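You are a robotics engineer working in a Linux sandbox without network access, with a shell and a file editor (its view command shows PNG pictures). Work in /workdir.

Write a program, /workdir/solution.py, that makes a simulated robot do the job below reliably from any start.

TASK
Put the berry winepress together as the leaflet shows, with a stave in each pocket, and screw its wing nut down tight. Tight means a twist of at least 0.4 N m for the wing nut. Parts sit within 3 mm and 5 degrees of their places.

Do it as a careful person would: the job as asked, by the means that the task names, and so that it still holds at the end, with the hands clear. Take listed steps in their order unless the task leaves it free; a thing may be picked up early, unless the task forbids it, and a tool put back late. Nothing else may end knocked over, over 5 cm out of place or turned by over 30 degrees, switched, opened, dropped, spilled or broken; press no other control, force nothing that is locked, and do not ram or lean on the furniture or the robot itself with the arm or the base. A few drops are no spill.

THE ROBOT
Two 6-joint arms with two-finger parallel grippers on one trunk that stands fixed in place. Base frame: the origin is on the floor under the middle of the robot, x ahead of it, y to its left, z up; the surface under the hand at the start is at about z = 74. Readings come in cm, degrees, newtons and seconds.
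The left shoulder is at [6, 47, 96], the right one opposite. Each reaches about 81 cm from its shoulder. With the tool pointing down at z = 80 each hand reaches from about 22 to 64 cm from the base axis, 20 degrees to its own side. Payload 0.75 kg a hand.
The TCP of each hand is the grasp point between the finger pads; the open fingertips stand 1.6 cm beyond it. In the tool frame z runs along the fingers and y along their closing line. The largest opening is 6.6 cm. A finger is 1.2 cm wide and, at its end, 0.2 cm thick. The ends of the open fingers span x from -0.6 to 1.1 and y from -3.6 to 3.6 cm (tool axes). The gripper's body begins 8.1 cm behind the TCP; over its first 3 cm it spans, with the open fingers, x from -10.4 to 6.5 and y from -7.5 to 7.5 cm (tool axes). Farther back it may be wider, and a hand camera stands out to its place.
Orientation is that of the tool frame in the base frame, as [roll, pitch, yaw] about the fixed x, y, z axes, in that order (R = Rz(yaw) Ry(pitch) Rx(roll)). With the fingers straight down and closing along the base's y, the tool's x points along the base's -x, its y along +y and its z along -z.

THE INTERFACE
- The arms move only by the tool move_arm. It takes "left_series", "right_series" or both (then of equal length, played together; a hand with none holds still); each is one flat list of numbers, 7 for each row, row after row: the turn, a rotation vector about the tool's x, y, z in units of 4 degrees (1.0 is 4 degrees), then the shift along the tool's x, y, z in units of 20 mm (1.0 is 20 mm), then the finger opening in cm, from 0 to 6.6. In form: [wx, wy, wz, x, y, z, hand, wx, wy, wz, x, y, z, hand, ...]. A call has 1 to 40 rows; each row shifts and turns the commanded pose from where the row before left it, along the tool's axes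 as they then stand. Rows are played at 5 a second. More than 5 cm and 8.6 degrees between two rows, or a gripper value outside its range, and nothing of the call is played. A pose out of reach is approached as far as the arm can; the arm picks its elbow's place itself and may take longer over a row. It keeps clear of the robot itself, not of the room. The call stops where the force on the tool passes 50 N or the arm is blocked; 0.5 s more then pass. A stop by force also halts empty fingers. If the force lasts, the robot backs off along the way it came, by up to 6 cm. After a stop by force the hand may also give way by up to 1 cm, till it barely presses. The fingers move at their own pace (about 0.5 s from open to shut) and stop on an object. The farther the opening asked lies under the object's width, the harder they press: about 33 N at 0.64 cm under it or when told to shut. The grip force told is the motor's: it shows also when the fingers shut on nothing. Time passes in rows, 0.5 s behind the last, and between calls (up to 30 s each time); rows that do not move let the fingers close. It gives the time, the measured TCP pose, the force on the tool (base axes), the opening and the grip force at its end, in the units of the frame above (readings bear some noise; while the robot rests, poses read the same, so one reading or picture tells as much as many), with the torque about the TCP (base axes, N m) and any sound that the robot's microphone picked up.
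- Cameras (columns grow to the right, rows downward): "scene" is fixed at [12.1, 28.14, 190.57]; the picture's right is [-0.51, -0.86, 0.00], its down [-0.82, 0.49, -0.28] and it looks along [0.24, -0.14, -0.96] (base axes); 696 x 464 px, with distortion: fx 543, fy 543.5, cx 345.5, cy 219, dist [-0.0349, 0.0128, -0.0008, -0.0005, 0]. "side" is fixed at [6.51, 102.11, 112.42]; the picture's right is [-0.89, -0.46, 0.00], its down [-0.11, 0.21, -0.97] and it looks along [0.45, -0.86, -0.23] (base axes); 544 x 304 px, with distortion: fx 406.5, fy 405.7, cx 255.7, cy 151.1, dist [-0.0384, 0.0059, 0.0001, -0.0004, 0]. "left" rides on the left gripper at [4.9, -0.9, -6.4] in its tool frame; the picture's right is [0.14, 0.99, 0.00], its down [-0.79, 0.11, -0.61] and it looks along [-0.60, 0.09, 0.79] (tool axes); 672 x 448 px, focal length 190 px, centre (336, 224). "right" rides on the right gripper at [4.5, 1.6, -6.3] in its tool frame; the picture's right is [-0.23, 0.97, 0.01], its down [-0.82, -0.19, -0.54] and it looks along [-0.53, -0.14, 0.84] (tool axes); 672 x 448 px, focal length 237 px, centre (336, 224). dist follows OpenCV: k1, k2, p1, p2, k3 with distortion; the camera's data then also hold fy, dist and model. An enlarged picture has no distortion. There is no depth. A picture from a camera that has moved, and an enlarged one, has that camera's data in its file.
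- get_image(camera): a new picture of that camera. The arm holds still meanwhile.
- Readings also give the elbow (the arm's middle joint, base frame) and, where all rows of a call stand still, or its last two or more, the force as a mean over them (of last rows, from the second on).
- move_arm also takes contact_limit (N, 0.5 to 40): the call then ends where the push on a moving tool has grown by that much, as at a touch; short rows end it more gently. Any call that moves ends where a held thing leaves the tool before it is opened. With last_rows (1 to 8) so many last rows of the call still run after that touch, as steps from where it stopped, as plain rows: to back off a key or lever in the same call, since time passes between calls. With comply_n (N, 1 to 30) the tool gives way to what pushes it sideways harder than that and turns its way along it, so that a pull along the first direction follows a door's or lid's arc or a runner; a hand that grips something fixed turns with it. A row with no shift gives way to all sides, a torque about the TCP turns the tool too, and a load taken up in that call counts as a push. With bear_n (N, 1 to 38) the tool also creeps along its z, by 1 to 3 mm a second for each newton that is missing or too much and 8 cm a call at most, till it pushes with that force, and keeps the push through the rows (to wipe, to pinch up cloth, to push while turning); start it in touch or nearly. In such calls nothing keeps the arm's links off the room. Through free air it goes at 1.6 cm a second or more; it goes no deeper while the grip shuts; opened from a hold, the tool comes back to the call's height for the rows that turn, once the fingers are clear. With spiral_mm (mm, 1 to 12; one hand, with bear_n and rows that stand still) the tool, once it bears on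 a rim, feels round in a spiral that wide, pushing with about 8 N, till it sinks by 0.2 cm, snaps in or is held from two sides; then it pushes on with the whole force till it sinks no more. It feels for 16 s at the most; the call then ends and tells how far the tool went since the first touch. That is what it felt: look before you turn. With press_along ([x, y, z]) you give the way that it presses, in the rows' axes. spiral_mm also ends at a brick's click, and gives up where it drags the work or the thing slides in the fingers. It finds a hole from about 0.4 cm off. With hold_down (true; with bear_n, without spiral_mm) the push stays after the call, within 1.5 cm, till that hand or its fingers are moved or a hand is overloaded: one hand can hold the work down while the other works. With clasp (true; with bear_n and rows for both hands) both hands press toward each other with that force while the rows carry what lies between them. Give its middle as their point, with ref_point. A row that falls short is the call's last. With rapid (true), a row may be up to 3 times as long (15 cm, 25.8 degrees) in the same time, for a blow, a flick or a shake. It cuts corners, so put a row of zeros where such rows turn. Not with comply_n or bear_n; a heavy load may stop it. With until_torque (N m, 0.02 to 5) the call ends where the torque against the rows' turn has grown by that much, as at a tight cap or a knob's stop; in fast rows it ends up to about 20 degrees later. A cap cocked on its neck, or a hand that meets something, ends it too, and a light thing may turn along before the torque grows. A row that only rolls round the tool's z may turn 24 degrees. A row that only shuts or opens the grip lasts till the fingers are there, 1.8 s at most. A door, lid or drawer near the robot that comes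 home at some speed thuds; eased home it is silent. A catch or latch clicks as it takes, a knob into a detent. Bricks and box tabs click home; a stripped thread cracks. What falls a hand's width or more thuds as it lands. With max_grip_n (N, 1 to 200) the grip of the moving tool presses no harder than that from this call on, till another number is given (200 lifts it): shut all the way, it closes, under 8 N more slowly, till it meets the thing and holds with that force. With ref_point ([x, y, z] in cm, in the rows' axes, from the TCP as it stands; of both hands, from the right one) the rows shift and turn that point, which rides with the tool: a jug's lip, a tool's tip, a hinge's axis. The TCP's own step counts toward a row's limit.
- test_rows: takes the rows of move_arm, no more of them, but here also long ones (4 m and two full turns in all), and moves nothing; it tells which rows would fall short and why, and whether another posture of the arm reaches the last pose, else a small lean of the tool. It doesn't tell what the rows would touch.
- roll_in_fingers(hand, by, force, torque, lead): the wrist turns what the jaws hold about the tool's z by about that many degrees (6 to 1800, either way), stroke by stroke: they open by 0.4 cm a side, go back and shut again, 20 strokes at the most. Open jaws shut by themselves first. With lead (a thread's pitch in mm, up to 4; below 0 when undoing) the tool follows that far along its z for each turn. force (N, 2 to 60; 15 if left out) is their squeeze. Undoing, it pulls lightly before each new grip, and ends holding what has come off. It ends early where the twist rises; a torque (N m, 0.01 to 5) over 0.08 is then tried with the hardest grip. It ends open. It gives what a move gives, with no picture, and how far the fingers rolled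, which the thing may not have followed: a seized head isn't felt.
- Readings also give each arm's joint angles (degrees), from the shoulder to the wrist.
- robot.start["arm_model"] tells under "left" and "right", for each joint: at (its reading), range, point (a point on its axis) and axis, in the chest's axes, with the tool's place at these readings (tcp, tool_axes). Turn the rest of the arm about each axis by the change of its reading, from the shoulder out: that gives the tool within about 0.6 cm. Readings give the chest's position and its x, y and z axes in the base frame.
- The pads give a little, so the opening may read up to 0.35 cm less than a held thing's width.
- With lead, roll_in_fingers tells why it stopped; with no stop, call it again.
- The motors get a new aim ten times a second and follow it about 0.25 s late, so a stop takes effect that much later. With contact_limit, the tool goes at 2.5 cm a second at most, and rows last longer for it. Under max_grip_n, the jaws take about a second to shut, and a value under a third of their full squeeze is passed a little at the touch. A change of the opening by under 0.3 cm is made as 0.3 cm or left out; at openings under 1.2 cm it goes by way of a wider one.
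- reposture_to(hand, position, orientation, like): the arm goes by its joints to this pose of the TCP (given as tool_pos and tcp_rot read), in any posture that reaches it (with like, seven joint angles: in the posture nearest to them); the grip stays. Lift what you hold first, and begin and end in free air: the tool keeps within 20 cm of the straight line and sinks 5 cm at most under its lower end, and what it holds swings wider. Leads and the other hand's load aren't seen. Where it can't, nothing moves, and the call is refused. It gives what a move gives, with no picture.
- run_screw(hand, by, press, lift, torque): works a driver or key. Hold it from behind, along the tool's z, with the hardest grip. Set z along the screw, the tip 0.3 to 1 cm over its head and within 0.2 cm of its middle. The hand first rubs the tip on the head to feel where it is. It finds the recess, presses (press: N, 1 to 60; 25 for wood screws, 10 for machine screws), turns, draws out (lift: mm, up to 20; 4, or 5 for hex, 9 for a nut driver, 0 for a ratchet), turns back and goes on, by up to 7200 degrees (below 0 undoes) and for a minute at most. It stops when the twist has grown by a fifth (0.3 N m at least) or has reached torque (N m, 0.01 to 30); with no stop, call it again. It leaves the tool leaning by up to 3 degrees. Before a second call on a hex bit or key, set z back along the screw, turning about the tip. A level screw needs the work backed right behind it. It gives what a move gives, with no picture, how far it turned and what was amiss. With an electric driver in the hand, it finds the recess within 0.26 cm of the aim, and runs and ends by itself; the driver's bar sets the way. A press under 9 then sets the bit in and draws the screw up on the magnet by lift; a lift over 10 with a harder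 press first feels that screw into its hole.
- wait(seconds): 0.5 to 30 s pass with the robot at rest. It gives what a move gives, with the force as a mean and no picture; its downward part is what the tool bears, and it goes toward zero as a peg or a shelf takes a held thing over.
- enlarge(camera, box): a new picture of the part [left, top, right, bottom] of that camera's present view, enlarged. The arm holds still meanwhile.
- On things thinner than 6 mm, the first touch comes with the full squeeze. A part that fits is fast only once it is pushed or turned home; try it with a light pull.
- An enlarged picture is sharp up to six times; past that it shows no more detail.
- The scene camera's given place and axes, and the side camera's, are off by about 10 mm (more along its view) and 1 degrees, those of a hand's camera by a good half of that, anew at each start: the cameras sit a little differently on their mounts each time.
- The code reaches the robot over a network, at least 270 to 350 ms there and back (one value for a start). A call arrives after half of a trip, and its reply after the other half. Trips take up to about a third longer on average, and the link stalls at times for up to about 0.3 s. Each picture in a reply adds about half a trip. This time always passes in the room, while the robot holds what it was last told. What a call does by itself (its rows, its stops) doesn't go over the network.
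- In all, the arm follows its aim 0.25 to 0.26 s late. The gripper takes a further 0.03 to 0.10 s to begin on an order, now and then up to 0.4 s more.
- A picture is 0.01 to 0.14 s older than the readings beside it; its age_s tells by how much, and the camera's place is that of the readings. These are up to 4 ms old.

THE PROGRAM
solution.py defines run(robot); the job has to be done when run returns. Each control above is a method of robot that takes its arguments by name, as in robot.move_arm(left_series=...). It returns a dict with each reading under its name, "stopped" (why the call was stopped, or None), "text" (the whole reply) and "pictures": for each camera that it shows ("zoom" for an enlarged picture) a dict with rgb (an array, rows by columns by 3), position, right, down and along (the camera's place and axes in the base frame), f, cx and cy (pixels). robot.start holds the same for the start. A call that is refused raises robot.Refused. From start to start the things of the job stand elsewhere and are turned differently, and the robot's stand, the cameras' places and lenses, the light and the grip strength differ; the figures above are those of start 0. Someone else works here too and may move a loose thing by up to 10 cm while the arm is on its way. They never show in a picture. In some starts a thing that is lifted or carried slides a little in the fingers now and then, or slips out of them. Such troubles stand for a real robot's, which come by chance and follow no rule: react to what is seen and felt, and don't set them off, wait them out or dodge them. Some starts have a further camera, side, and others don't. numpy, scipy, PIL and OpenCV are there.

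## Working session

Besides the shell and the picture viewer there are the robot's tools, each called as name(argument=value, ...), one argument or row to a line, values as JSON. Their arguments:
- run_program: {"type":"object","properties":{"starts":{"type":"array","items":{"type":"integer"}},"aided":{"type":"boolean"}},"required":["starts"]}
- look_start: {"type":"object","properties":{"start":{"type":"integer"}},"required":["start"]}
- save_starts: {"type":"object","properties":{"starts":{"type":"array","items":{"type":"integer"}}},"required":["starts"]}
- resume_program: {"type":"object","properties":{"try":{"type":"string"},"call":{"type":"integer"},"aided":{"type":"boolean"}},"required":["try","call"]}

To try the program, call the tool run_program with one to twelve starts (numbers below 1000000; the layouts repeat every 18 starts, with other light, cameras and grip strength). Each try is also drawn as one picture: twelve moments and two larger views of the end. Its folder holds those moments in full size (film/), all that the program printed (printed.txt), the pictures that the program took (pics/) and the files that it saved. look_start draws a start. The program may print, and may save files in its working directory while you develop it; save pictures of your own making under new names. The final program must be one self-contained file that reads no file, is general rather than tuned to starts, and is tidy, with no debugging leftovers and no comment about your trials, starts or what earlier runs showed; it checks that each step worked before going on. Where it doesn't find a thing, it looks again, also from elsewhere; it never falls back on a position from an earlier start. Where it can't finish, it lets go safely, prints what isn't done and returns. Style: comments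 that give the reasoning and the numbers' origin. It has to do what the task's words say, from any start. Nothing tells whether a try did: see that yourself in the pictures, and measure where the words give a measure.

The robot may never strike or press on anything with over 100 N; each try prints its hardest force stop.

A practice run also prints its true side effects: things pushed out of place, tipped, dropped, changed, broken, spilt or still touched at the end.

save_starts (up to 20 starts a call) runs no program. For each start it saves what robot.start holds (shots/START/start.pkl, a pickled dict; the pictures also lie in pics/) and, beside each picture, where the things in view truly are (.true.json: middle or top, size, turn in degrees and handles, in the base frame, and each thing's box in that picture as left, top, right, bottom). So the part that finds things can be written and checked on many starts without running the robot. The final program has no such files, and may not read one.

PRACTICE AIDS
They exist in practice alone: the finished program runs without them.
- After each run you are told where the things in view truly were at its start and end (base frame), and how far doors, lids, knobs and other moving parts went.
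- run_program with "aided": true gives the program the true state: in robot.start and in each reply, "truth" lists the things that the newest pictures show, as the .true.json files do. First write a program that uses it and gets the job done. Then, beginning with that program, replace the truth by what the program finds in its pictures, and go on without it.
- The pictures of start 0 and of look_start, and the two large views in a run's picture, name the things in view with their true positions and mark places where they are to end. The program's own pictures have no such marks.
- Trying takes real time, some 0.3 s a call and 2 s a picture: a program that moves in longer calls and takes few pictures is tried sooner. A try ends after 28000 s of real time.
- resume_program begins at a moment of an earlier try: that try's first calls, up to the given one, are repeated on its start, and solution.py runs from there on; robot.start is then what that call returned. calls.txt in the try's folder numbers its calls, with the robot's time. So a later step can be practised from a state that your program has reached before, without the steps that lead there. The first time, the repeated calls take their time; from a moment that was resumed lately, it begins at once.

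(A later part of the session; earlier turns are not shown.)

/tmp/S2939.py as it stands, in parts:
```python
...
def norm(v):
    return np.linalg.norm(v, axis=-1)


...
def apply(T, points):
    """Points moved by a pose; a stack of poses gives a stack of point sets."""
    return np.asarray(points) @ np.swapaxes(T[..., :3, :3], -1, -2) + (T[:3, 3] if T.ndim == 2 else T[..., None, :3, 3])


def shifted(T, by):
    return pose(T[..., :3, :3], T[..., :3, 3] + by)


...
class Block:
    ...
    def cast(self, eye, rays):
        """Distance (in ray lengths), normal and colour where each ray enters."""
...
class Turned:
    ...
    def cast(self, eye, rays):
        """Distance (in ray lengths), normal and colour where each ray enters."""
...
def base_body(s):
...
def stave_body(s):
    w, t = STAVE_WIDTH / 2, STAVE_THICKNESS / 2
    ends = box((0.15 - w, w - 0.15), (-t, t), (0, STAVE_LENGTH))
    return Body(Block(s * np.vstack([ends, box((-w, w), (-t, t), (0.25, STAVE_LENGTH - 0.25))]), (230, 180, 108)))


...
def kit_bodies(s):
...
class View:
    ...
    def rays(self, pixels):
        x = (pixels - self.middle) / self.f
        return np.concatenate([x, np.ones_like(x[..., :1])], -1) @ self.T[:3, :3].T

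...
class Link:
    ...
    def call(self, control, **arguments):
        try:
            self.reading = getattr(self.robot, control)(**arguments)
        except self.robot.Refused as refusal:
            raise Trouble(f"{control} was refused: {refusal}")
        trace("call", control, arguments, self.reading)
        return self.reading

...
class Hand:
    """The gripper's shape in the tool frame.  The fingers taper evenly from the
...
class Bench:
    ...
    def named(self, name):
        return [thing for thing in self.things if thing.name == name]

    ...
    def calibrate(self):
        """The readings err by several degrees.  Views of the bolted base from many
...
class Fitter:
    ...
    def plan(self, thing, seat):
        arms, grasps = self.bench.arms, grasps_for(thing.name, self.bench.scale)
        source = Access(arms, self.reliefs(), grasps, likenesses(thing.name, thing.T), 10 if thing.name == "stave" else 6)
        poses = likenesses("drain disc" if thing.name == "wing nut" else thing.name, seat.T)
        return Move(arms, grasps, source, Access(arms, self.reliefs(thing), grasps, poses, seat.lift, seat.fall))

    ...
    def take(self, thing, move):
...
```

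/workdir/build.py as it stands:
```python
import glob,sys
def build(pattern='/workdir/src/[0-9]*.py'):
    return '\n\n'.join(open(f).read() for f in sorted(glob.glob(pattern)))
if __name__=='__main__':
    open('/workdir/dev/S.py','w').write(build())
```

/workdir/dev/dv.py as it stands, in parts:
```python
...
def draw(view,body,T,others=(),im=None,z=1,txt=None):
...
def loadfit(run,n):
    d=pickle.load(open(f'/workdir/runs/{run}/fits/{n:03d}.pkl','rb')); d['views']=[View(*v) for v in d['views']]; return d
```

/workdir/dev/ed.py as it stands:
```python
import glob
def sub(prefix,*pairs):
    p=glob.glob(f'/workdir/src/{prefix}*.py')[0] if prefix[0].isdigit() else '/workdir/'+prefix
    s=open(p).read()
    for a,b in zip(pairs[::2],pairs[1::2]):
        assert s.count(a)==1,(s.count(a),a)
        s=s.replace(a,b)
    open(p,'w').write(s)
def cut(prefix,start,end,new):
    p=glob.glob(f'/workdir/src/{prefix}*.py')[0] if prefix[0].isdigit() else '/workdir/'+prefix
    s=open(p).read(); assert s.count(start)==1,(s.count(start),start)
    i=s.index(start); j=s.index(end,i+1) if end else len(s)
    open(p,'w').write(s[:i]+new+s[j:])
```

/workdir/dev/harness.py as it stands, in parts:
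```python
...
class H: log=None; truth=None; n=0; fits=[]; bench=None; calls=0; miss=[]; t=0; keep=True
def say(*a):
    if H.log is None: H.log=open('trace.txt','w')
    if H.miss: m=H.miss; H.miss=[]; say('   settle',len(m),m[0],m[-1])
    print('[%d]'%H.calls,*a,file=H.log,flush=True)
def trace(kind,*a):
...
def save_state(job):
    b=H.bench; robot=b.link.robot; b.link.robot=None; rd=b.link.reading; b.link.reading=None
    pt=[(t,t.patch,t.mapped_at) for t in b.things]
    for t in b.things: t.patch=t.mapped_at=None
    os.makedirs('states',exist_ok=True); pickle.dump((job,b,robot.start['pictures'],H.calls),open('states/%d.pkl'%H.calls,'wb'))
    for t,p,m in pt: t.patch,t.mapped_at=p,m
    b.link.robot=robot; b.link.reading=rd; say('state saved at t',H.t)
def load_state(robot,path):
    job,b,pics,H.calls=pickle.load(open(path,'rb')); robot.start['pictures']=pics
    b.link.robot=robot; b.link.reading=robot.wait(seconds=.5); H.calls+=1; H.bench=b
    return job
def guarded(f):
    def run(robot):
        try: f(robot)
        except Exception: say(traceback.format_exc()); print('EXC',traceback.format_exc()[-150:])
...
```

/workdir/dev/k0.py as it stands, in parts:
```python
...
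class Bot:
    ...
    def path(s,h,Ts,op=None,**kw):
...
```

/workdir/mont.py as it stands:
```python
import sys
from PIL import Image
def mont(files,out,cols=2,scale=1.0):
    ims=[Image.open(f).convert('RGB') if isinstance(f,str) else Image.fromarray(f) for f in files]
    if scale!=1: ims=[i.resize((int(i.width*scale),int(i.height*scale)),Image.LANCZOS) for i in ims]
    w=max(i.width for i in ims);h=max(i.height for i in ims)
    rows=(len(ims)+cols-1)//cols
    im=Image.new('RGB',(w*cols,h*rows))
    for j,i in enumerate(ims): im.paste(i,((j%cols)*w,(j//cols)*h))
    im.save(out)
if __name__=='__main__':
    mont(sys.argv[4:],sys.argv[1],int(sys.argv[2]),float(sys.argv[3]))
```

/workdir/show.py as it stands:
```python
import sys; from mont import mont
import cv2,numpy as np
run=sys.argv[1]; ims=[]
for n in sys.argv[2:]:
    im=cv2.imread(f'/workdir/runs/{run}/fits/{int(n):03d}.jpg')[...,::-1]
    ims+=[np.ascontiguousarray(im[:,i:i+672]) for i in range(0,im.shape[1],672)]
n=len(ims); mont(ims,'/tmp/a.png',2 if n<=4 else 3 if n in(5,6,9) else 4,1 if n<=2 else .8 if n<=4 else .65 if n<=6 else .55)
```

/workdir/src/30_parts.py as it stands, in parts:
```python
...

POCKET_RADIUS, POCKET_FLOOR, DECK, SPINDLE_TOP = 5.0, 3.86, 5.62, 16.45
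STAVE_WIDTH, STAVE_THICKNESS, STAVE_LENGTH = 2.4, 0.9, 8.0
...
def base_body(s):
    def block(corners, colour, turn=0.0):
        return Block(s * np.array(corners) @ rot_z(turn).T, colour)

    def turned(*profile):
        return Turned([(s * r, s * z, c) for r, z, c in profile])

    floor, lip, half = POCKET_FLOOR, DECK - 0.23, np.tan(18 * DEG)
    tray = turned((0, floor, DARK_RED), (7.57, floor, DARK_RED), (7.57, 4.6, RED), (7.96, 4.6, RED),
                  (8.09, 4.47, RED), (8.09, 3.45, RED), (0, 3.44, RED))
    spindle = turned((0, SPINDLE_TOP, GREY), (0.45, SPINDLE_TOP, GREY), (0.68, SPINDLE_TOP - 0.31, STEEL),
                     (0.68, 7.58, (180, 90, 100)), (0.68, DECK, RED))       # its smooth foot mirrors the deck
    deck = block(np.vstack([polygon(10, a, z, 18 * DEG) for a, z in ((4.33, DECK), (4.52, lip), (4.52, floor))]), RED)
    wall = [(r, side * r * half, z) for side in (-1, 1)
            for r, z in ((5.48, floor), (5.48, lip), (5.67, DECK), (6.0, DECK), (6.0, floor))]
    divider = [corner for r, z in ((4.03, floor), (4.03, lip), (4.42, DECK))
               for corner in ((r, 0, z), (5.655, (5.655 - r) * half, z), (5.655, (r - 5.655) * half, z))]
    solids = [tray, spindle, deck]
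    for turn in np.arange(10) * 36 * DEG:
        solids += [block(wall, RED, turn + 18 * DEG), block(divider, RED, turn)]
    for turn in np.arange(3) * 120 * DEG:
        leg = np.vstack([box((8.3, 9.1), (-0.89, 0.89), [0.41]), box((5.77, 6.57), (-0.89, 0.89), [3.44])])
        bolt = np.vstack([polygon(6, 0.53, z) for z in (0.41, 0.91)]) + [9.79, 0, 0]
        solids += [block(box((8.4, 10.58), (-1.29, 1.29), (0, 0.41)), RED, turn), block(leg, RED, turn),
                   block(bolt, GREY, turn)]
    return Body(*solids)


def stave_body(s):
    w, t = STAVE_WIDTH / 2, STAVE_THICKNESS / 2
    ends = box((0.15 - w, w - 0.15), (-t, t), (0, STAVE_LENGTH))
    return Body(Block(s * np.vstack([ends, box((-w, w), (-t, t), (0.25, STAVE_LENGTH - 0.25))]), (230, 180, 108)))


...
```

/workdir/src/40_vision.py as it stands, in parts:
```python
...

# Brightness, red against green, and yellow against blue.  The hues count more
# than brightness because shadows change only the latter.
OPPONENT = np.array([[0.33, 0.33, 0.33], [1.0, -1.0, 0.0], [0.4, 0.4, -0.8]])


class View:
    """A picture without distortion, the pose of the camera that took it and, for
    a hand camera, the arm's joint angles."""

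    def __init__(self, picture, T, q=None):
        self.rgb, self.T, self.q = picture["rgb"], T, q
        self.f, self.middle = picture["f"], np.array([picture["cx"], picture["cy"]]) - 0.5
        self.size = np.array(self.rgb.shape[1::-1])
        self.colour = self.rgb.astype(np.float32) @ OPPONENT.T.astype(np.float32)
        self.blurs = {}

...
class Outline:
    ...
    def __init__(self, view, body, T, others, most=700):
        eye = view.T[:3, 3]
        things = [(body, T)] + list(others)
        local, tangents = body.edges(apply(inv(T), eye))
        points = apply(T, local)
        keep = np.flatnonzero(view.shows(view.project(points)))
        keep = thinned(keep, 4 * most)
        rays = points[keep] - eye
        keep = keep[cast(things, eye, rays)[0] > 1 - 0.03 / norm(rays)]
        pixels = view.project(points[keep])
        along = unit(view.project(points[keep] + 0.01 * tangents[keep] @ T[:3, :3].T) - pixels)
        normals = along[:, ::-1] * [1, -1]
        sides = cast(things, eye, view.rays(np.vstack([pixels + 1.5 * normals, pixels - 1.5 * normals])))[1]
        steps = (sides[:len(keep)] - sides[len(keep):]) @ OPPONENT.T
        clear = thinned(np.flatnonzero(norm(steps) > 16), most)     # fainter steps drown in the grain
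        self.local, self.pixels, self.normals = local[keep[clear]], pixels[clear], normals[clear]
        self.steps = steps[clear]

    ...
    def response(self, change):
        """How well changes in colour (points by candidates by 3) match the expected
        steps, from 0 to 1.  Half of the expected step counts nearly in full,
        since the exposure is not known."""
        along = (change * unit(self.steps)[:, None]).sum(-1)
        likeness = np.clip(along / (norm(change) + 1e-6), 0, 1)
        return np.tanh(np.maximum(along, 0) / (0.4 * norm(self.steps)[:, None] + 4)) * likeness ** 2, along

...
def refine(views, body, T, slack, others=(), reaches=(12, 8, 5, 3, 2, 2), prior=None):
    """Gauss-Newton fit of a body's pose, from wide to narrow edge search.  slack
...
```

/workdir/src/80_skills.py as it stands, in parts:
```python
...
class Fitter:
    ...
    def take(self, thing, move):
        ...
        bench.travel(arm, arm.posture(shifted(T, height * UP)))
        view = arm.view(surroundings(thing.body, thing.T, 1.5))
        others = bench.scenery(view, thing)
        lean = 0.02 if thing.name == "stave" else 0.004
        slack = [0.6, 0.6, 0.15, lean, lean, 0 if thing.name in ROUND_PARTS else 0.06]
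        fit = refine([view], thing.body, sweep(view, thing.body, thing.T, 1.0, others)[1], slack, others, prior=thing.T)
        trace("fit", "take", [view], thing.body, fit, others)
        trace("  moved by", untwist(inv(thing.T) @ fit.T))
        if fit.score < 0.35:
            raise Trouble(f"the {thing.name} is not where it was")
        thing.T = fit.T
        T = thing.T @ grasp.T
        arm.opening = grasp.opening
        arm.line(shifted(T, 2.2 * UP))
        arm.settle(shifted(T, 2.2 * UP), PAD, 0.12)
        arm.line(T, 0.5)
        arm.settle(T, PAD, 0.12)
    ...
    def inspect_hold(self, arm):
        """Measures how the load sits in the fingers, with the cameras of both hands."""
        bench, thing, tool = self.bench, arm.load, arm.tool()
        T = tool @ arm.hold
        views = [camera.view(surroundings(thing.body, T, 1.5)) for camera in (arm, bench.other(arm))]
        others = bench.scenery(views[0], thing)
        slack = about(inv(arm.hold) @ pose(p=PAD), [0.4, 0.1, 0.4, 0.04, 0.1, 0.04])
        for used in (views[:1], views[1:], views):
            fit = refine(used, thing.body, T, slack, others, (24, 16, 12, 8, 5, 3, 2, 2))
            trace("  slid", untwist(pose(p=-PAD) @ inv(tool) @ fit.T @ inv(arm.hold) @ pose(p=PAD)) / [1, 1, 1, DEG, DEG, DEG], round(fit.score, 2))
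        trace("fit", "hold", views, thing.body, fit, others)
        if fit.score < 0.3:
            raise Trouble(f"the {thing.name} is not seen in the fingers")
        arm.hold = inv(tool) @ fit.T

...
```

View /tmp/a.png

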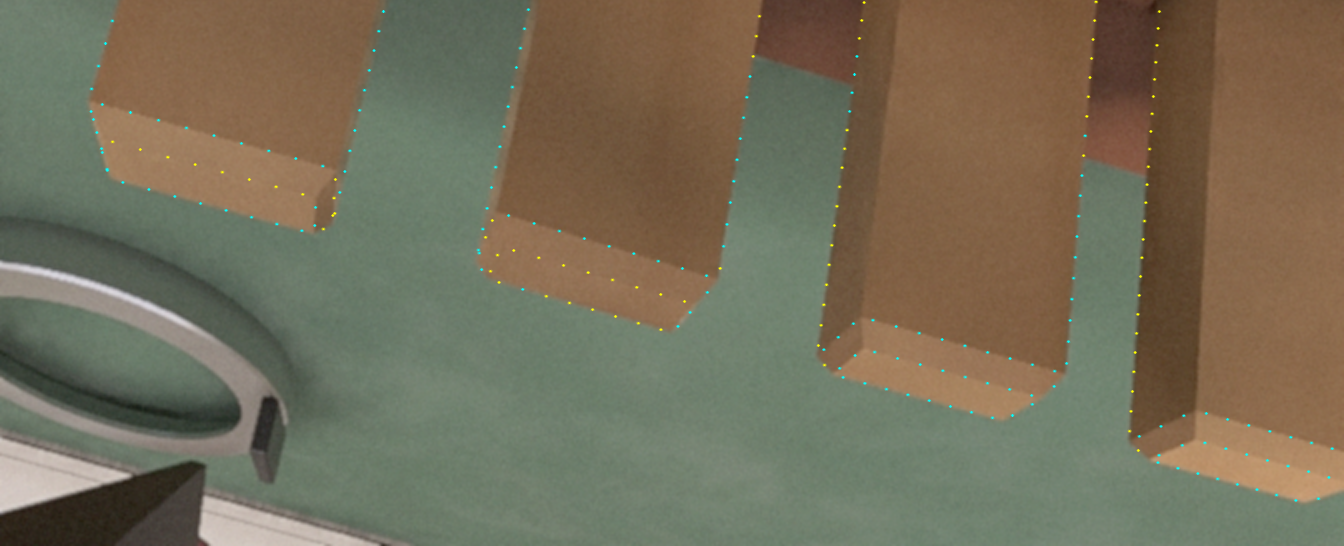

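```bash
cd /workdir && cat > dev/t_fits.py <<'EOF'
from dv import *
import glob,collections
res=collections.defaultdict(list)
for run in sys.argv[1:]:
    for f in sorted(glob.glob(f'/workdir/runs/{run}/fits/*.pkl')):
        d=loadfit(run,int(f[-7:-4])); body=kit_bodies(d['s'])[d['name']]
        others=[(stave_body(d['s']),T) if len(b.solids)==1 and getattr(b.solids[0],'colour',0)==(230,180,108) else (b,T) for b,T in d['others']]
        fit=refine(d['views'],body,d['T'],[.3,.3,.3,.02,.02,.02],others,(8,5,3,2,2))
        wrong=refine(d['views'],body,shifted(d['T'],[1.3,1.5,0]),[.05,.05,.05,.005,.005,.02],others,(5,3,2,2))
        res[d['tag'],d['name']].append((fit.score,wrong.score,norm(apply(fit.T,body.centre)-apply(d['T'],body.centre))))
for k,v in res.items(): v=np.array(v); print(k,len(v),'score',v[:,0].min().round(2),v[:,0].mean().round(2),'wrong',v[:,1].max().round(2),'moved',np.median(v[:,2]).round(3))
EOF
cd dev && python3 - <<'EOF'
from ed import *
sub('30','''ends = box((0.15 - w, w - 0.15), (-t, t), (0, STAVE_LENGTH))''','''ends = box((0.15 - w, w - 0.15), (0.15 - t, t - 0.15), (0, STAVE_LENGTH))''')
EOF
python3 t_fits.py 012_start1 012_start11 013_start1 014_start1; cp ../src/40_vision.py /tmp/40_old.py
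python3 - <<'EOF'
from ed import *
cut('40','# Brightness, red against','class View','''# Brightness, red against green, and yellow against blue.  The hues count more
# than brightness because shadows change only the latter.
OPPONENT = np.array([[0.2, 0.2, 0.2], [1.0, -1.0, 0.0], [0.4, 0.4, -0.8]])


def tones(rgb):
    """Colours in percent on a log scale, where a step is the same in any light."""
    return (100 * np.log(np.asarray(rgb, np.float32) + 20) @ OPPONENT.T).astype(np.float32)


''')
sub('40','self.rgb.astype(np.float32) @ OPPONENT.T.astype(np.float32)','tones(self.rgb)',
'(sides[:len(keep)] - sides[len(keep):]) @ OPPONENT.T','tones(sides[:len(keep)]) - tones(sides[len(keep):])',
'norm(steps) > 16','norm(steps) > 13','[:, None] + 4))','[:, None] + 2))')
EOF
python3 t_fits.py 012_start1 012_start11 013_start1 014_start1
```

```text
('examine', 'base') 2 score 0.78 0.79 wrong 0.11 moved 0.017
('calib', 'base') 48 score 0.16 0.76 wrong 0.17 moved 0.01
('anchor', 'base') 2 score 0.78 0.8 wrong 0.14 moved 0.015
('examine', 'full rack') 8 score 0.02 0.38 wrong 0.05 moved 0.031
('examine', 'hoop') 6 score 0.03 0.18 wrong 0.06 moved 0.008
('examine', 'pressing plate') 2 score 0.61 0.64 wrong 0.03 moved 0.011
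('examine', 'drain disc') 2 score 0.82 0.84 wrong 0.07 moved 0.004
('examine', 'spacer block') 2 score 0.81 0.85 wrong 0.02 moved 0.002
('examine', 'wing nut') 2 score 0.81 0.9 wrong 0.03 moved 0.002
('examine', 'thrust collar') 2 score 0.77 0.82 wrong 0.02 moved 0.003
('take', 'drain disc') 1 score 0.76 0.76 wrong 0.1 moved 0.012
('hold', 'drain disc') 2 score 0.64 0.65 wrong 0.09 moved 0.001
('check', 'drain disc') 1 score 0.96 0.96 wrong 0.04 moved 0.003
('take', 'stave') 1 score 0.47 0.47 wrong 0.0 moved 0.01
('examine', 'base') 2 score 0.74 0.8 wrong 0.09 moved 0.026
('calib', 'base') 48 score 0.13 0.68 wrong 0.16 moved 0.031
('anchor', 'base') 2 score 0.74 0.81 wrong 0.08 moved 0.022
('examine', 'full rack') 8 score 0.04 0.47 wrong 0.03 moved 0.065
('examine', 'hoop') 6 score 0.0 0.17 wrong 0.05 moved 0.016
('examine', 'pressing plate') 2 score 0.72 0.74 wrong 0.02 moved 0.194
('examine', 'drain disc') 2 score 0.74 0.8 wrong 0.07 moved 0.023
('examine', 'spacer block') 2 score 0.81 0.87 wrong 0.02 moved 0.03
('examine', 'wing nut') 2 score 0.76 0.8 wrong 0.03 moved 0.009
('examine', 'thrust collar') 2 score 0.86 0.89 wrong 0.03 moved 0.014
('take', 'drain disc') 1 score 0.81 0.81 wrong 0.08 moved 0.016
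('hold', 'drain disc') 2 score 0.61 0.71 wrong 0.09 moved 0.005
('check', 'drain disc') 1 score 0.83 0.83 wrong 0.1 moved 0.028
('take', 'stave') 1 score 0.82 0.82 wrong 0.01 moved 0.011
```

```bash
cd /workdir && cat > dev/t_cal.py <<'EOF'
from harness import *
import glob
H.log=sys.stdout
for run,n in (('012_start1',71),('012_start11',78)):
    job,b,_,_=pickle.load(open(f'/workdir/runs/{run}/states/{n}.pkl','rb')); print(b.base.T[:3,3],b.scale)
    ds=[loadfit(run,int(f[-7:-4])) for f in sorted(glob.glob(f'/workdir/runs/{run}/fits/*.pkl'))]; ds=[d for d in ds if d['tag']=='calib']
    body=base_body(1.); sc=[]
    def sight(arm):
        d=ds.pop(0); v=d['views'][0]; fit=refine([v],body,d['T'],[1.5,1.5,1.5,.08,.08,.1],d['others'],(8,5,5,3,2,2)); sc.append(fit.score)
        return (arm,v.q,inv(v.T)@fit.T) if fit.score>FOUND else None
    b.viewpoints=lambda a,n:[0]*n; b.travel=lambda *a:0; b.fold=lambda:0; b.sight_base=sight
    try: b.calibrate()
    except AttributeError: pass
    print(np.array(sc))
EOF
cd dev && python3 t_cal.py; grep calibrated ../runs/012_start11/trace.txt; python3 - <<'EOF'
import json
for s in (1,11):
    print([ (t['name'],t.get('size')) for t in json.load(open(f'/workdir/shots/{s}/pics/000_scene.true.json'))['things']][-7:])
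EOF
```

```text
[53.12 -9.12 74.3 ] 0.9600538231356677
[0] calibrated [53.21 -9.18 74.4 ] yaw -7.7 scale 0.9585 left 0.65 n 22
[0]     [ 0.31 -0.03 -0.31 -0.51  0.39  1.62] [ 0.32 -0.71 -0.14] [ 0.12 -0.54  0.06] [ 0.02  0.07 -0.02] [-0.37  0.17  0.08]
[0]     [-0.   -0.13 -0.15  0.48 -0.95  3.74] [-0.02  0.85  0.63] [-0.2  -0.36  0.15] [-0.02 -0.07  0.02] [ 0.2   0.09 -0.  ]
[0.72 0.16 0.68 0.7  0.77 0.53 0.15 0.71 0.7  0.73 0.72 0.66 0.69 0.69 0.75 0.76 0.69 0.67 0.59 0.76 0.68 0.72 0.58 0.84]
[58.04  3.72 73.3 ] 0.9633930244801518
[0] calibrated [58.07  3.71 73.38] yaw -6.4 scale 0.9624 left 0.59 n 24
[0]     [-0.55 -0.05 -0.    1.3  -0.29  1.33] [ 0.29 -0.33 -0.58] [0.41 0.65 0.05] [-0.01 -0.14 -0.04] [-0.05 -0.01 -0.14]
[0]     [ 0.35 -0.07  0.39 -2.46  0.73 -1.49] [-0.84  0.45 -0.13] [-0.46  0.41 -0.06] [0.01 0.14 0.04] [-0.15 -0.13  0.09]
[0.74 0.78 0.78 0.62 0.63 0.74 0.81 0.74 0.72 0.78 0.72 0.84 0.61 0.78 0.63 0.66 0.69 0.72 0.72 0.73 0.74 0.61 0.68 0.58]
[59] calibrated [58.04  3.72 73.3 ] yaw -6.3 scale 0.9634 left 0.51 n 24
[('stave', [2.3, 0.9, 7.7]), ('drain disc', [8.1, 8.1, 1.7]), ('pressing plate', [8.2, 8.2, 3.5]), ('spacer block', [5.0, 5.0, 2.5]), ('thrust collar', [3.1, 3.1, 1.2]), ('hoop', [11.8, 11.8, 3.5]), ('wing nut', [8.1, 2.9, 3.3])]
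[('stave', [2.3, 0.9, 7.7]), ('drain disc', [8.1, 8.1, 1.7]), ('pressing plate', [8.3, 8.3, 3.5]), ('spacer block', [5.0, 5.0, 2.5]), ('thrust collar', [3.1, 3.1, 1.2]), ('hoop', [11.8, 11.8, 3.5]), ('wing nut', [8.1, 2.9, 3.3])]
```

```bash
cd /workdir/dev && python3 - <<'EOF'
from ed import *
sub('40','(100 * np.log(np.asarray(rgb, np.float32) + 20)','(140 * np.log(np.asarray(rgb, np.float32) + 50)')
EOF
python3 t_cal.py | grep -v '^\[0\]   ';python3 t_fits.py 012_start1 012_start11 013_start1 014_start1; python3 - <<'EOF'
from dv import *
ims=[]
for n in (3,7,8,20):
    d=loadfit('012_start1',n); body=base_body(1.); fit=refine(d['views'],body,d['T'],[1.5,1.5,1.5,.08,.08,.1],d['others'],(8,5,5,3,2,2)); ims.append(draw(d['views'][0],body,fit.T,d['others']))
mont(ims,'/tmp/a.png',2,1)
EOF
```

```text
[53.12 -9.12 74.3 ] 0.9600538231356677
[0] calibrated [53.2  -9.17 74.42] yaw -7.7 scale 0.9584 left 0.62 n 22
[0.78 0.18 0.76 0.79 0.82 0.59 0.16 0.75 0.8  0.76 0.8  0.7  0.82 0.76 0.82 0.82 0.81 0.76 0.7  0.82 0.77 0.81 0.69 0.84]
[58.04  3.72 73.3 ] 0.9633930244801518
[0] calibrated [58.07  3.71 73.38] yaw -6.4 scale 0.9624 left 0.53 n 24
[0.81 0.86 0.8  0.69 0.71 0.79 0.83 0.79 0.75 0.82 0.75 0.86 0.68 0.82 0.67 0.73 0.74 0.79 0.79 0.83 0.79 0.7  0.76 0.68]
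('examine', 'base') 2 score 0.83 0.85 wrong 0.11 moved 0.029
('calib', 'base') 48 score 0.14 0.74 wrong 0.16 moved 0.031
('anchor', 'base') 2 score 0.85 0.86 wrong 0.11 moved 0.027
('examine', 'full rack') 8 score 0.03 0.43 wrong 0.05 moved 0.048
('examine', 'hoop') 6 score 0.0 0.17 wrong 0.05 moved 0.015
('examine', 'pressing plate') 2 score 0.79 0.82 wrong 0.03 moved 0.166
('examine', 'drain disc') 2 score 0.74 0.8 wrong 0.07 moved 0.021
('examine', 'spacer block') 2 score 0.83 0.87 wrong 0.02 moved 0.026
('examine', 'wing nut') 2 score 0.84 0.91 wrong 0.03 moved 0.007
('examine', 'thrust collar') 2 score 0.88 0.91 wrong 0.03 moved 0.011
('take', 'drain disc') 1 score 0.8 0.8 wrong 0.09 moved 0.013
('hold', 'drain disc') 2 score 0.62 0.7 wrong 0.09 moved 0.003
('check', 'drain disc') 1 score 0.85 0.85 wrong 0.09 moved 0.02
('take', 'stave') 1 score 0.66 0.66 wrong 0.0 moved 0.011
```

View /tmp/a.png

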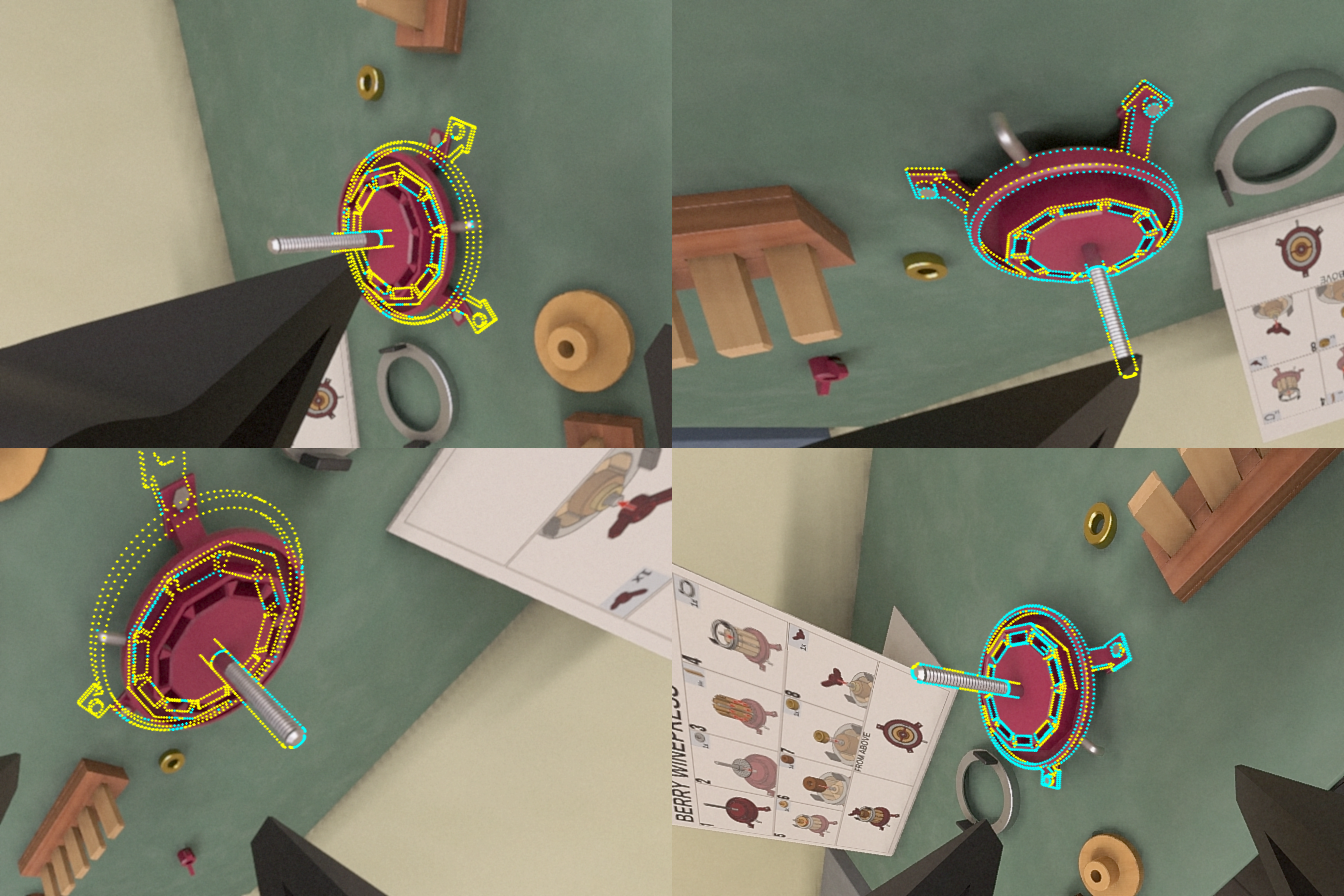

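```bash
cd /workdir/dev && python3 - <<'EOF'
from ed import *
sub('40','(140 * np.log(np.asarray(rgb, np.float32) + 50)','(120 * np.log(np.asarray(rgb, np.float32) + 35)')
sub('dev/harness.py',"H.calls+=1; H.bench=b\n","H.calls+=1; H.bench=b\n    b.kit=kit_bodies(b.scale)\n    for t in b.things: t.body=b.kit[t.name]\n    for a in b.arms: a.hand=Hand(a.mount[:3,3])\n")
EOF
```

```text
(no output)
```

resume_program(
  try="013_start1",
  call=103,
  aided=true,
)

```text
start 1: the program ran to its end; ended at 810 s after 238 calls; force stops 0; side effects: none; picture: runs/015_start1/film.png
truly, at the start (base frame, cm): stave middle [37.8, 27.4, 78.8], turned 85.0 degrees; stave middle [37.5, 23.6, 78.8], turned 85.0 degrees; stave middle [37.2, 19.7, 78.8], turned -97.0 degrees; stave middle [36.8, 15.9, 78.8], turned 85.0 degrees; stave middle [36.5, 12.1, 78.8], turned 85.0 degrees; stave middle [44.5, -25.7, 78.8], turned 62.0 degrees; stave middle [42.7, -29.1, 78.8], turned 62.0 degrees; stave middle [40.9, -32.5, 78.8], turned 62.0 degrees; stave middle [39.2, -35.9, 78.8], turned 62.0 degrees; stave middle [37.4, -39.3, 78.8], turned -116.0 degrees; drain disc middle [54.4, 26.0, 75.1], turned 180.0 degrees; pressing plate middle [36.9, 3.3, 75.9], turned 47.0 degrees; spacer block middle [34.7, -52.1, 75.5], turned -76.0 degrees; thrust collar middle [54.0, -24.8, 74.8], turned -112.0 degrees; hoop middle [58.4, 7.2, 75.9], turned 90.0 degrees; wing nut middle [61.8, -48.5, 75.8], turned -71.0 degrees
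truly, at the end (base frame, cm): stave middle [56.2, -5.9, 81.3], turned -44.0 degrees; stave middle [48.2, -10.1, 81.3], turned 100.0 degrees; stave middle [50.6, -5.0, 81.3], turned -152.0 degrees; stave middle [53.6, -4.5, 81.3], turned -8.0 degrees; stave middle [57.3, -11.4, 81.3], turned 64.0 degrees; stave middle [57.7, -8.5, 81.3], turned 100.0 degrees; stave middle [42.6, -29.3, 78.8], turned 62.0 degrees; stave middle [52.3, -14.0, 81.3], turned 172.0 degrees; stave middle [39.0, -36.1, 78.8], turned 62.0 degrees; stave middle [49.6, -12.8, 81.3], turned -44.0 degrees; drain disc middle [52.9, -9.3, 80.5], turned -143.0 degrees; pressing plate middle [36.9, 3.3, 75.9], turned 47.0 degrees; spacer block middle [34.7, -52.1, 75.5], turned -76.0 degrees; thrust collar middle [54.0, -24.8, 74.8], turned -112.0 degrees; hoop middle [58.4, 7.2, 75.9], turned 90.0 degrees; wing nut middle [61.8, -48.5, 75.8], turned -71.0 degrees
EXC ^^^^^
  File "/tmp/S3157.py", line 1282, in take
    raise Trouble(f"the {thing.name} is not where it was")
dv.Trouble: the stave is not where it was
```

```bash
cd /workdir; cat runs/015_start1/trace.txt | head -64
```

```text
[104] POCKET 3 left (90, 41, 0, np.float64(2.3)) 7.485709852339115 0.0
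[106]   fit 1 take stave 0.77 78 [37.23 19.81 75.08] yaw -96.3 lean 0.0 sd [0.04 0.11 0.05]
[106]   moved by [ 0.07 -0.02  0.01 -0.    0.   -0.02]
[110]    settle 3 [ 0.   -0.04  0.16] [-0.03 -0.09  0.06]
[110]   gripped 2.18 2.304129175525602 [-0.05 -0.06  0.04]
[115]   slid [-0.25 -0.04 -0.1  -0.14  1.99  0.33] 0.74
[115]   slid [-0.06 -0.   -0.01  0.46 -0.32  0.79] 0.89
[115]   slid [-0.07 -0.04  0.01  0.16 -0.07  1.26] 0.79
[115]   fit 2 hold stave 0.79 181 [50.98 -5.   88.06] yaw -152.8 lean 0.9 sd [0.02 0.02 0.02]
[120]    settle 4 [ 0.06 -0.    0.02] [ 0.05  0.03 -0.04]
[120]   down 0.99 [0.03 0.03 0.06] [3.2, -1.7, 5.4]
[121]   down 0.0 [-0.02 -0.01  0.1 ] [1.6, -1.8, 5.5]
[123]   slid [-0.18  0.   -0.14 -0.15  0.77  0.05] 0.56
[123]   slid [ 0.03 -0.   -0.01 -0.04 -0.03  0.17] 0.93
[123]   slid [ 0.03 -0.   -0.01 -0.09  0.01  0.17] 0.7
[123]   fit 3 hold stave 0.70 115 [50.82 -4.87 78.1 ] yaw -152.0 lean 0.3 sd [0.05 0.05 0.03]
[128]   fit 4 check stave 0.84 142 [50.8  -4.89 77.6 ] yaw -151.9 lean 0.1 sd [0.04 0.04 0.02]
[128]   sits [ 0.03 -0.02 -0.41 -0.11  0.06 -0.3 ]
[129] state saved at t 344.0
[129] POCKET 2 right (0, 48, 0, np.float64(0.9)) 5.596089383841064 0.81300405718776
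[135]   fit 5 take stave 0.66 47 [36.78 16.08 75.06] yaw 84.9 lean 0.1 sd [0.25 0.05 0.09]
[135]   moved by [ 0.02  0.13 -0.01 -0.    0.   -0.  ]
[138]    settle 2 [ 0.02 -0.02  0.1 ] [ 0.04 -0.03  0.16]
[138]   gripped 0.76 0.864048440822101 [ 0.06 -0.01  0.1 ]
[143]   slid [-0.13  0.01 -0.06 -0.07  0.83 -0.14] 0.81
[143]   slid [-0.02  0.01  0.1  -0.18  0.04 -0.09] 0.68
[143]   slid [-0.02  0.    0.11 -0.33 -0.2  -0.72] 0.69
[143]   fit 6 hold stave 0.69 156 [53.82 -4.66 87.34] yaw -6.9 lean 0.9 sd [0.04 0.02 0.02]
[148]    settle 4 [ 0.19 -0.22  0.01] [ 0.03  0.03 -0.04]
[148]   down 0.99 [-0.01 -0.07 -0.04] [2.9, 4.3, 4.7]
[149]   down 0.81 [ 0.01 -0.07 -0.  ] [2.9, 4.8, 3.7]
[151]   slid [-0.01 -0.01 -0.04 -0.17 -0.47 -0.03] 0.64
[151]   slid [ 0.01 -0.   -0.01  0.25 -0.07  0.16] 0.88
[151]   slid [-0.02 -0.   -0.04  0.   -0.11  0.07] 0.78
[151]   fit 7 hold stave 0.78 90 [53.76 -4.43 78.86] yaw -7.8 lean 0.4 sd [0.07 0.04 0.08]
[156]   fit 8 check stave 0.87 123 [53.75 -4.35 77.57] yaw -7.4 lean 0.2 sd [0.07 0.05 0.03]
[156]   sits [-0.01  0.01 -0.44  0.07 -0.14  0.25]
[157] state saved at t 408.7
[157] POCKET 1 left (0, 48, 0, np.float64(0.9)) 6.431513692850721 0.8419936173623398
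[157]   travel right crowding 2.5 (9, 76)
[164]   fit 9 take stave 0.81 62 [37.77 27.52 75.09] yaw 84.4 lean 0.1 sd [0.26 0.07 0.1 ]
[164]   moved by [-0.02  0.15  0.02 -0.    0.   -0.01]
[168]    settle 3 [0.13 0.05 0.14] [-0.04 -0.09  0.06]
[168]   gripped 0.76 0.864048440822101 [-0.05 -0.1   0.06]
[173]   slid [ 0.01 -0.02  0.01  0.42  0.95  0.17] 0.77
[173]   slid [ 0.05  0.   -0.04 -1.1   0.31 -0.55] 0.94
[173]   slid [ 0.04 -0.02 -0.05  0.26  0.42  0.05] 0.83
[173]   fit 10 hold stave 0.83 143 [56.62 -5.56 88.17] yaw -43.8 lean 0.2 sd [0.03 0.02 0.02]
[180]    settle 6 [0.18 0.1  0.18] [0.07 0.03 0.04]
[180]   down 0.99 [ 0.09 -0.07  0.32] [4.2, -3.9, 8.2]
[181]   down 0.84 [ 0.09 -0.08  0.46] [-1.9, 2.6, 7.4]
[183]   slid [-0. -0. -0. -0. -0.  0.] 0.0
[183]   slid [ 0.05 -0.   -0.04 -0.03  0.01  0.01] 0.82
[183]   slid [ 0.05 -0.02 -0.04 -0.47  0.08  0.15] 0.78
[183]   fit 11 hold stave 0.78 69 [56.49 -5.66 79.3 ] yaw -43.3 lean 0.5 sd [0.04 0.06 0.1 ]
[188]   fit 12 check stave 0.86 79 [56.43 -5.68 77.6 ] yaw -43.7 lean 0.2 sd [0.06 0.05 0.03]
[188]   sits [ 0.02 -0.03 -0.41  0.17 -0.05 -0.04]
[189] state saved at t 485.3
[189] POCKET 0 right (90, 33, 0, np.float64(2.3)) 7.955485418418988 1.0
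[189]   travel left crowding 2.0 (9, 72)
[196]   fit 13 take stave 0.92 77 [ 44.77 -25.59  75.12] yaw -117.5 lean 0.1 sd [0.03 0.1  0.06]
[196]   moved by [0.   0.06 0.05 0.   0.   0.  ]
[200]    settle 3 [-0.01  0.13  0.07] [-0.04  0.    0.01]
[200]   gripped 2.18 2.304129175525602 [ 0.03 -0.04  0.05]
```

```bash
cd /workdir && grep -E "POCKET|sits|take|gripped|down|crowd|!!" runs/015_start1/trace.txt | tail -42 | cut -c1-130; python3 show.py 015_start1 5 7 11 33
```

```text
[168]   gripped 0.76 0.864048440822101 [-0.05 -0.1   0.06]
[180]   down 0.99 [ 0.09 -0.07  0.32] [4.2, -3.9, 8.2]
[181]   down 0.84 [ 0.09 -0.08  0.46] [-1.9, 2.6, 7.4]
[188]   sits [ 0.02 -0.03 -0.41  0.17 -0.05 -0.04]
[189] POCKET 0 right (90, 33, 0, np.float64(2.3)) 7.955485418418988 1.0
[189]   travel left crowding 2.0 (9, 72)
[196]   fit 13 take stave 0.92 77 [ 44.77 -25.59  75.12] yaw -117.5 lean 0.1 sd [0.03 0.1  0.06]
[200]   gripped 2.18 2.304129175525602 [ 0.03 -0.04  0.05]
[214]   down 0.99 [-0.06 -0.03  0.25] [3.6, 3.2, 5.1]
[215]   down 1.0 [-0.05 -0.03  0.22] [-10.6, -10.1, 3.5]
[222]   sits [ 0.    0.   -0.38 -0.05 -0.09 -0.2 ]
[223] POCKET 5 left (0, 54, 0, np.float64(0.9)) 5.029328242044613 0.10788810911855365
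[228]   fit 17 take stave 0.64 56 [37.17 23.8  75.06] yaw -95.5 lean 0.1 sd [0.28 0.07 0.09]
[233]   gripped 0.76 0.864048440822101 [-0.02  0.02 -0.11]
[248]   down 0.99 [ 0.07 -0.03  0.3 ] [0.4, 0.7, 6.0]
[249]   down 0.11 [0.06 0.   0.15] [2.4, -2.5, 4.6]
[256]   sits [-0.01 -0.03 -0.42 -0.13  0.09 -0.13]
[257] POCKET 6 right (0, 12, 0, np.float64(0.9)) 4.315455983539169 0.0
[257]   travel left crowding 1.9 (9, 68)
[263]   fit 21 take stave 0.52 67 [ 37.68 -39.31  75.09] yaw -115.5 lean 0.1 sd [0.17 0.06 0.11]
[266]   gripped 0.76 0.864048440822101 [-0.09 -0.   -0.08]
[274]   down 0.99 [-0.    0.04  0.05] [1.4, -0.4, 4.3]
[275]   down 0.0 [0.01 0.07 0.05] [3.5, 2.7, 4.7]
[282]   sits [-0.01 -0.01 -0.38  0.16  0.18  0.18]
[283] POCKET 9 right (0, 41, 0, np.float64(0.9)) 3.683259219765937 0.5333289261846289
[286]   fit 25 take stave 0.79 77 [36.19 12.22 75.05] yaw 85.1 lean 0.1 sd [0.21 0.05 0.1 ]
[292]   gripped 0.76 0.864048440822101 [ 0.13 -0.04 -0.12]
[301]   down 0.99 [-0.02  0.07  0.35] [-1.0, -1.0, 5.2]
[302]   down 0.53 [0.06 0.1  0.8 ] [1.5, -1.3, 10.9]
[309]   sits [-0.03 -0.04 -0.42  0.14 -0.04  0.35]
[310] POCKET 7 right (0, 24, 0, np.float64(0.9)) 3.4907785975195456 0.2588676435395797
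[310]   travel right crowding 0.3 (9, 47)
[313]   fit 29 take stave 0.53 49 [ 41.19 -32.55  75.06] yaw -118.0 lean 0.6 sd [0.2  0.06 0.13]
[317]   gripped 0.76 0.864048440822101 [ 0.07 -0.09 -0.1 ]
[329]   down 0.99 [0.05 0.04 0.25] [-0.9, 1.2, 6.4]
[330]   down 0.26 [0.05 0.05 0.21] [2.1, 2.6, 5.8]
[337]   sits [ 0.    0.06 -0.4   0.12 -0.01  0.5 ]
[338] POCKET 4 right (0, 24, 0, np.float64(0.9)) 3.4462853010741883 0.4266075117036422
[338]   travel right crowding 0.7 (9, 35)
[341]   fit 33 take stave 0.32 75 [ 39.35 -36.04  75.1 ] yaw -117.6 lean 0.2 sd [0.19 0.07 0.12]
    F.take(thing,m); F.put(m,F.seat('stave',p))
  File "/tmp/S3157.py", line 1282, in take
```

View /tmp/a.png

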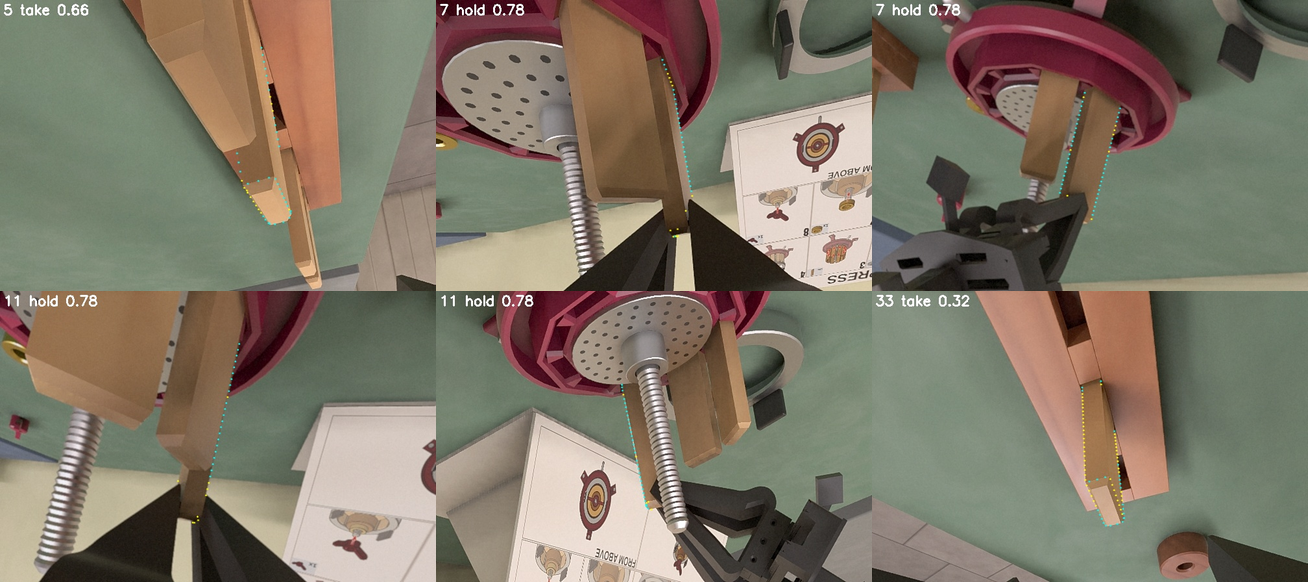

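```bash
cd /workdir/dev && cat > m_col.py <<'EOF'
from dv import *
import glob,collections
# median colour of each body's level and upright faces relative to the table
acc=collections.defaultdict(list)
for run in sys.argv[1:]:
    for f in sorted(glob.glob(f'/workdir/runs/{run}/fits/*.pkl')):
        d=loadfit(run,int(f[-7:-4])); kit=kit_bodies(d['s'])
        if d['tag'] not in('take','check','hold'): continue
        things=[(kit[d['name']],d['T'])]+d['others']
        for v in d['views']:
            px=np.mgrid[0:v.size[1]:6,0:v.size[0]:6][::-1].reshape(2,-1).T; rays=v.rays(px.astype(float)); rgb=v.rgb[px[:,1],px[:,0]].astype(float)
            t,c=cast(things,v.T[:3,3],rays); g=~np.isfinite(t)&(rgb[:,1]>1.08*rgb[:,0])&(rgb[:,1]>1.08*rgb[:,2])
            if g.sum()<300: continue
            wb=np.array(GREEN)/np.quantile(rgb[g],.7,axis=0)
            u,iv,n=np.unique(c.round(-0).astype(int)//4,axis=0,return_inverse=True,return_counts=True)
            for k in np.flatnonzero(n>60): acc[tuple(c[iv.ravel()==k][0].round().astype(int)//6*6)].append(np.median(rgb[iv.ravel()==k],0)*wb)
for k,v in sorted(acc.items()):
    if len(v)>2: print(np.array(k),len(v),np.median(v,0).round(),np.std(v,0).round())
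EOF
python3 m_col.py 015_start1 013_start1; python3 - <<'EOF'
from ed import *
sub('30','5.0, 3.86, 5.62, 16.45','5.0, 3.43, 5.62, 16.45','floor, lip, half = POCKET_FLOOR,','floor, lip, half = 3.86,')
EOF
ls ../runs/015_start1/states
```

```text
[12 12  6] 11 [25. 24. 18.] [4. 4. 4.]
[12 12 12] 11 [25. 23. 16.] [6. 7. 6.]
[18 12 12] 7 [25. 22. 16.] [3. 3. 3.]
[18 18 18] 9 [28. 26. 21.] [2. 2. 2.]
[24 24 18] 16 [29. 29. 25.] [3. 2. 3.]
[30 24 24] 34 [24. 24. 20.] [6. 7. 6.]
[30 30 24] 4 [27. 26. 21.] [5. 7. 6.]
[36  6 12] 15 [44.  3. 12.] [6. 2. 3.]
[36 36 36] 7 [43. 40. 34.] [10.  9.  7.]
[42 42 36] 4 [40. 38. 33.] [2. 2. 2.]
[54 60 48] 14 [53. 63. 51.] [7. 8. 7.]
[60 18 18] 38 [54. 17. 22.] [8. 4. 4.]
[78 24 30] 34 [62. 10. 21.] [16.  6.  8.]
[78 48 30] 24 [68. 45. 26.] [14. 11.  8.]
[ 78 102  78] 64 [80. 99. 78.] [15. 11.  9.]
[84 84 72] 18 [79. 77. 68.] [20. 22. 22.]
[108 108 102] 50 [111. 104.  92.] [12. 11. 10.]
[114  36  42] 41 [99. 39. 50.] [25. 15. 17.]
[132  42  48] 42 [115.  40.  52.] [12.  6.  6.]
[132  84  54] 24 [142.  87.  57.] [19. 13.  9.]
[132 102  60] 7 [125.  94.  58.] [29. 25. 20.]
[138 108  60] 58 [108.  79.  49.] [20. 16. 11.]
[144 138 126] 48 [111. 104.  87.] [11. 13. 13.]
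[174 168 156] 27 [112. 107.  89.] [45. 44. 42.]
[180 144  84] 27 [138. 110.  79.] [24. 18. 13.]
[228 180 108] 19 [135. 110.  81.] [33. 18. 10.]
[234 228 216] 33 [197. 193. 173.] [10.  9.  9.]
129.pkl
157.pkl
189.pkl
223.pkl
257.pkl
283.pkl
310.pkl
338.pkl
```

```bash
cd /workdir/dev && python3 - <<'EOF'
from ed import *
sub('30','(230, 180, 108)','PALE')
sub('80','fit.score < 0.35','fit.score < 0.25',
'''        for used in (views[:1], views[1:], views):
            fit = refine(used, thing.body, T, slack, others, (24, 16, 12, 8, 5, 3, 2, 2))
            trace(''','''        fit = refine(views, thing.body, T, slack, others, (24, 16, 12, 8, 5, 3, 2, 2))
        trace(''')
EOF
cd .. ; cat > solution.py <<'EOF'
import sys; sys.path.insert(0,'/workdir/dev')
from harness import *
@guarded
def run(robot):
    load_state(robot,'/workdir/runs/015_start1/states/338.pkl'); b=H.bench; F=Fitter(b)
    staves=[t for t in b.named('stave') if t.T[2,3]<76]
    for t in b.named('stave'):
        if t not in staves: t.T=shifted(t.T,-.41*UP)
    jobs=[(t,F.seat('stave',k)) for t,k in zip(staves[::-1],(4,8))]+[(b.named(n)[0],F.seat(n)) for n in ('hoop','pressing plate','spacer block','thrust collar')]
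    for thing,seat in jobs:
        m=F.plan(thing,seat)
        say('PART',thing.name,m.arm.name,m.grasp.tag,m.cost,m.fall)
        F.take(thing,m); b.link.call('wait',seconds=.5); save_state((m,seat)); F.put(m,seat)
        b.link.call('wait',seconds=.5); save_state(None)
EOF
```

```text
(no output)
```

resume_program(
  try="015_start1",
  call=338,
  aided=true,
)

```text
start 1: the program ran to its end; ended at 811 s after 4 calls; force stops 0; side effects: none; picture: runs/016_start1/film.png
truly, at the start (base frame, cm): stave middle [37.8, 27.4, 78.8], turned 85.0 degrees; stave middle [37.5, 23.6, 78.8], turned 85.0 degrees; stave middle [37.2, 19.7, 78.8], turned -97.0 degrees; stave middle [36.8, 15.9, 78.8], turned 85.0 degrees; stave middle [36.5, 12.1, 78.8], turned 85.0 degrees; stave middle [44.5, -25.7, 78.8], turned 62.0 degrees; stave middle [42.7, -29.1, 78.8], turned 62.0 degrees; stave middle [40.9, -32.5, 78.8], turned 62.0 degrees; stave middle [39.2, -35.9, 78.8], turned 62.0 degrees; stave middle [37.4, -39.3, 78.8], turned -116.0 degrees; drain disc middle [54.4, 26.0, 75.1], turned 180.0 degrees; pressing plate middle [36.9, 3.3, 75.9], turned 47.0 degrees; spacer block middle [34.7, -52.1, 75.5], turned -76.0 degrees; thrust collar middle [54.0, -24.8, 74.8], turned -112.0 degrees; hoop middle [58.4, 7.2, 75.9], turned 90.0 degrees; wing nut middle [61.8, -48.5, 75.8], turned -71.0 degrees
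truly, at the end (base frame, cm): stave middle [56.2, -5.8, 81.3], turned -44.0 degrees; stave middle [48.2, -10.1, 81.3], turned 100.0 degrees; stave middle [50.6, -5.0, 81.3], turned -152.0 degrees; stave middle [53.6, -4.6, 81.3], turned -8.0 degrees; stave middle [57.3, -11.4, 81.3], turned 64.0 degrees; stave middle [57.6, -8.4, 81.3], turned 100.0 degrees; stave middle [42.4, -29.5, 78.8], turned 62.0 degrees; stave middle [52.3, -14.0, 81.3], turned 172.0 degrees; stave middle [38.9, -36.2, 78.8], turned 62.0 degrees; stave middle [49.6, -12.7, 81.3], turned -44.0 degrees; drain disc middle [52.9, -9.3, 80.5], turned -143.0 degrees; pressing plate middle [36.9, 3.3, 75.9], turned 47.0 degrees; spacer block middle [34.7, -52.1, 75.5], turned -76.0 degrees; thrust collar middle [54.0, -24.8, 74.8], turned -112.0 degrees; hoop middle [58.4, 7.2, 75.9], turned 90.0 degrees; wing nut middle [61.8, -48.5, 75.8], turned -71.0 degrees
EXC ^^^^^
  File "/tmp/S3255.py", line 1282, in take
    raise Trouble(f"the {thing.name} is not where it was")
dv.Trouble: the stave is not where it was
```

```bash
cd /workdir; sed -n '/PART hoop/,$p' runs/016_start1/trace.txt | grep -v "saved" | cut -c1-140
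```

```text
(no output)
```

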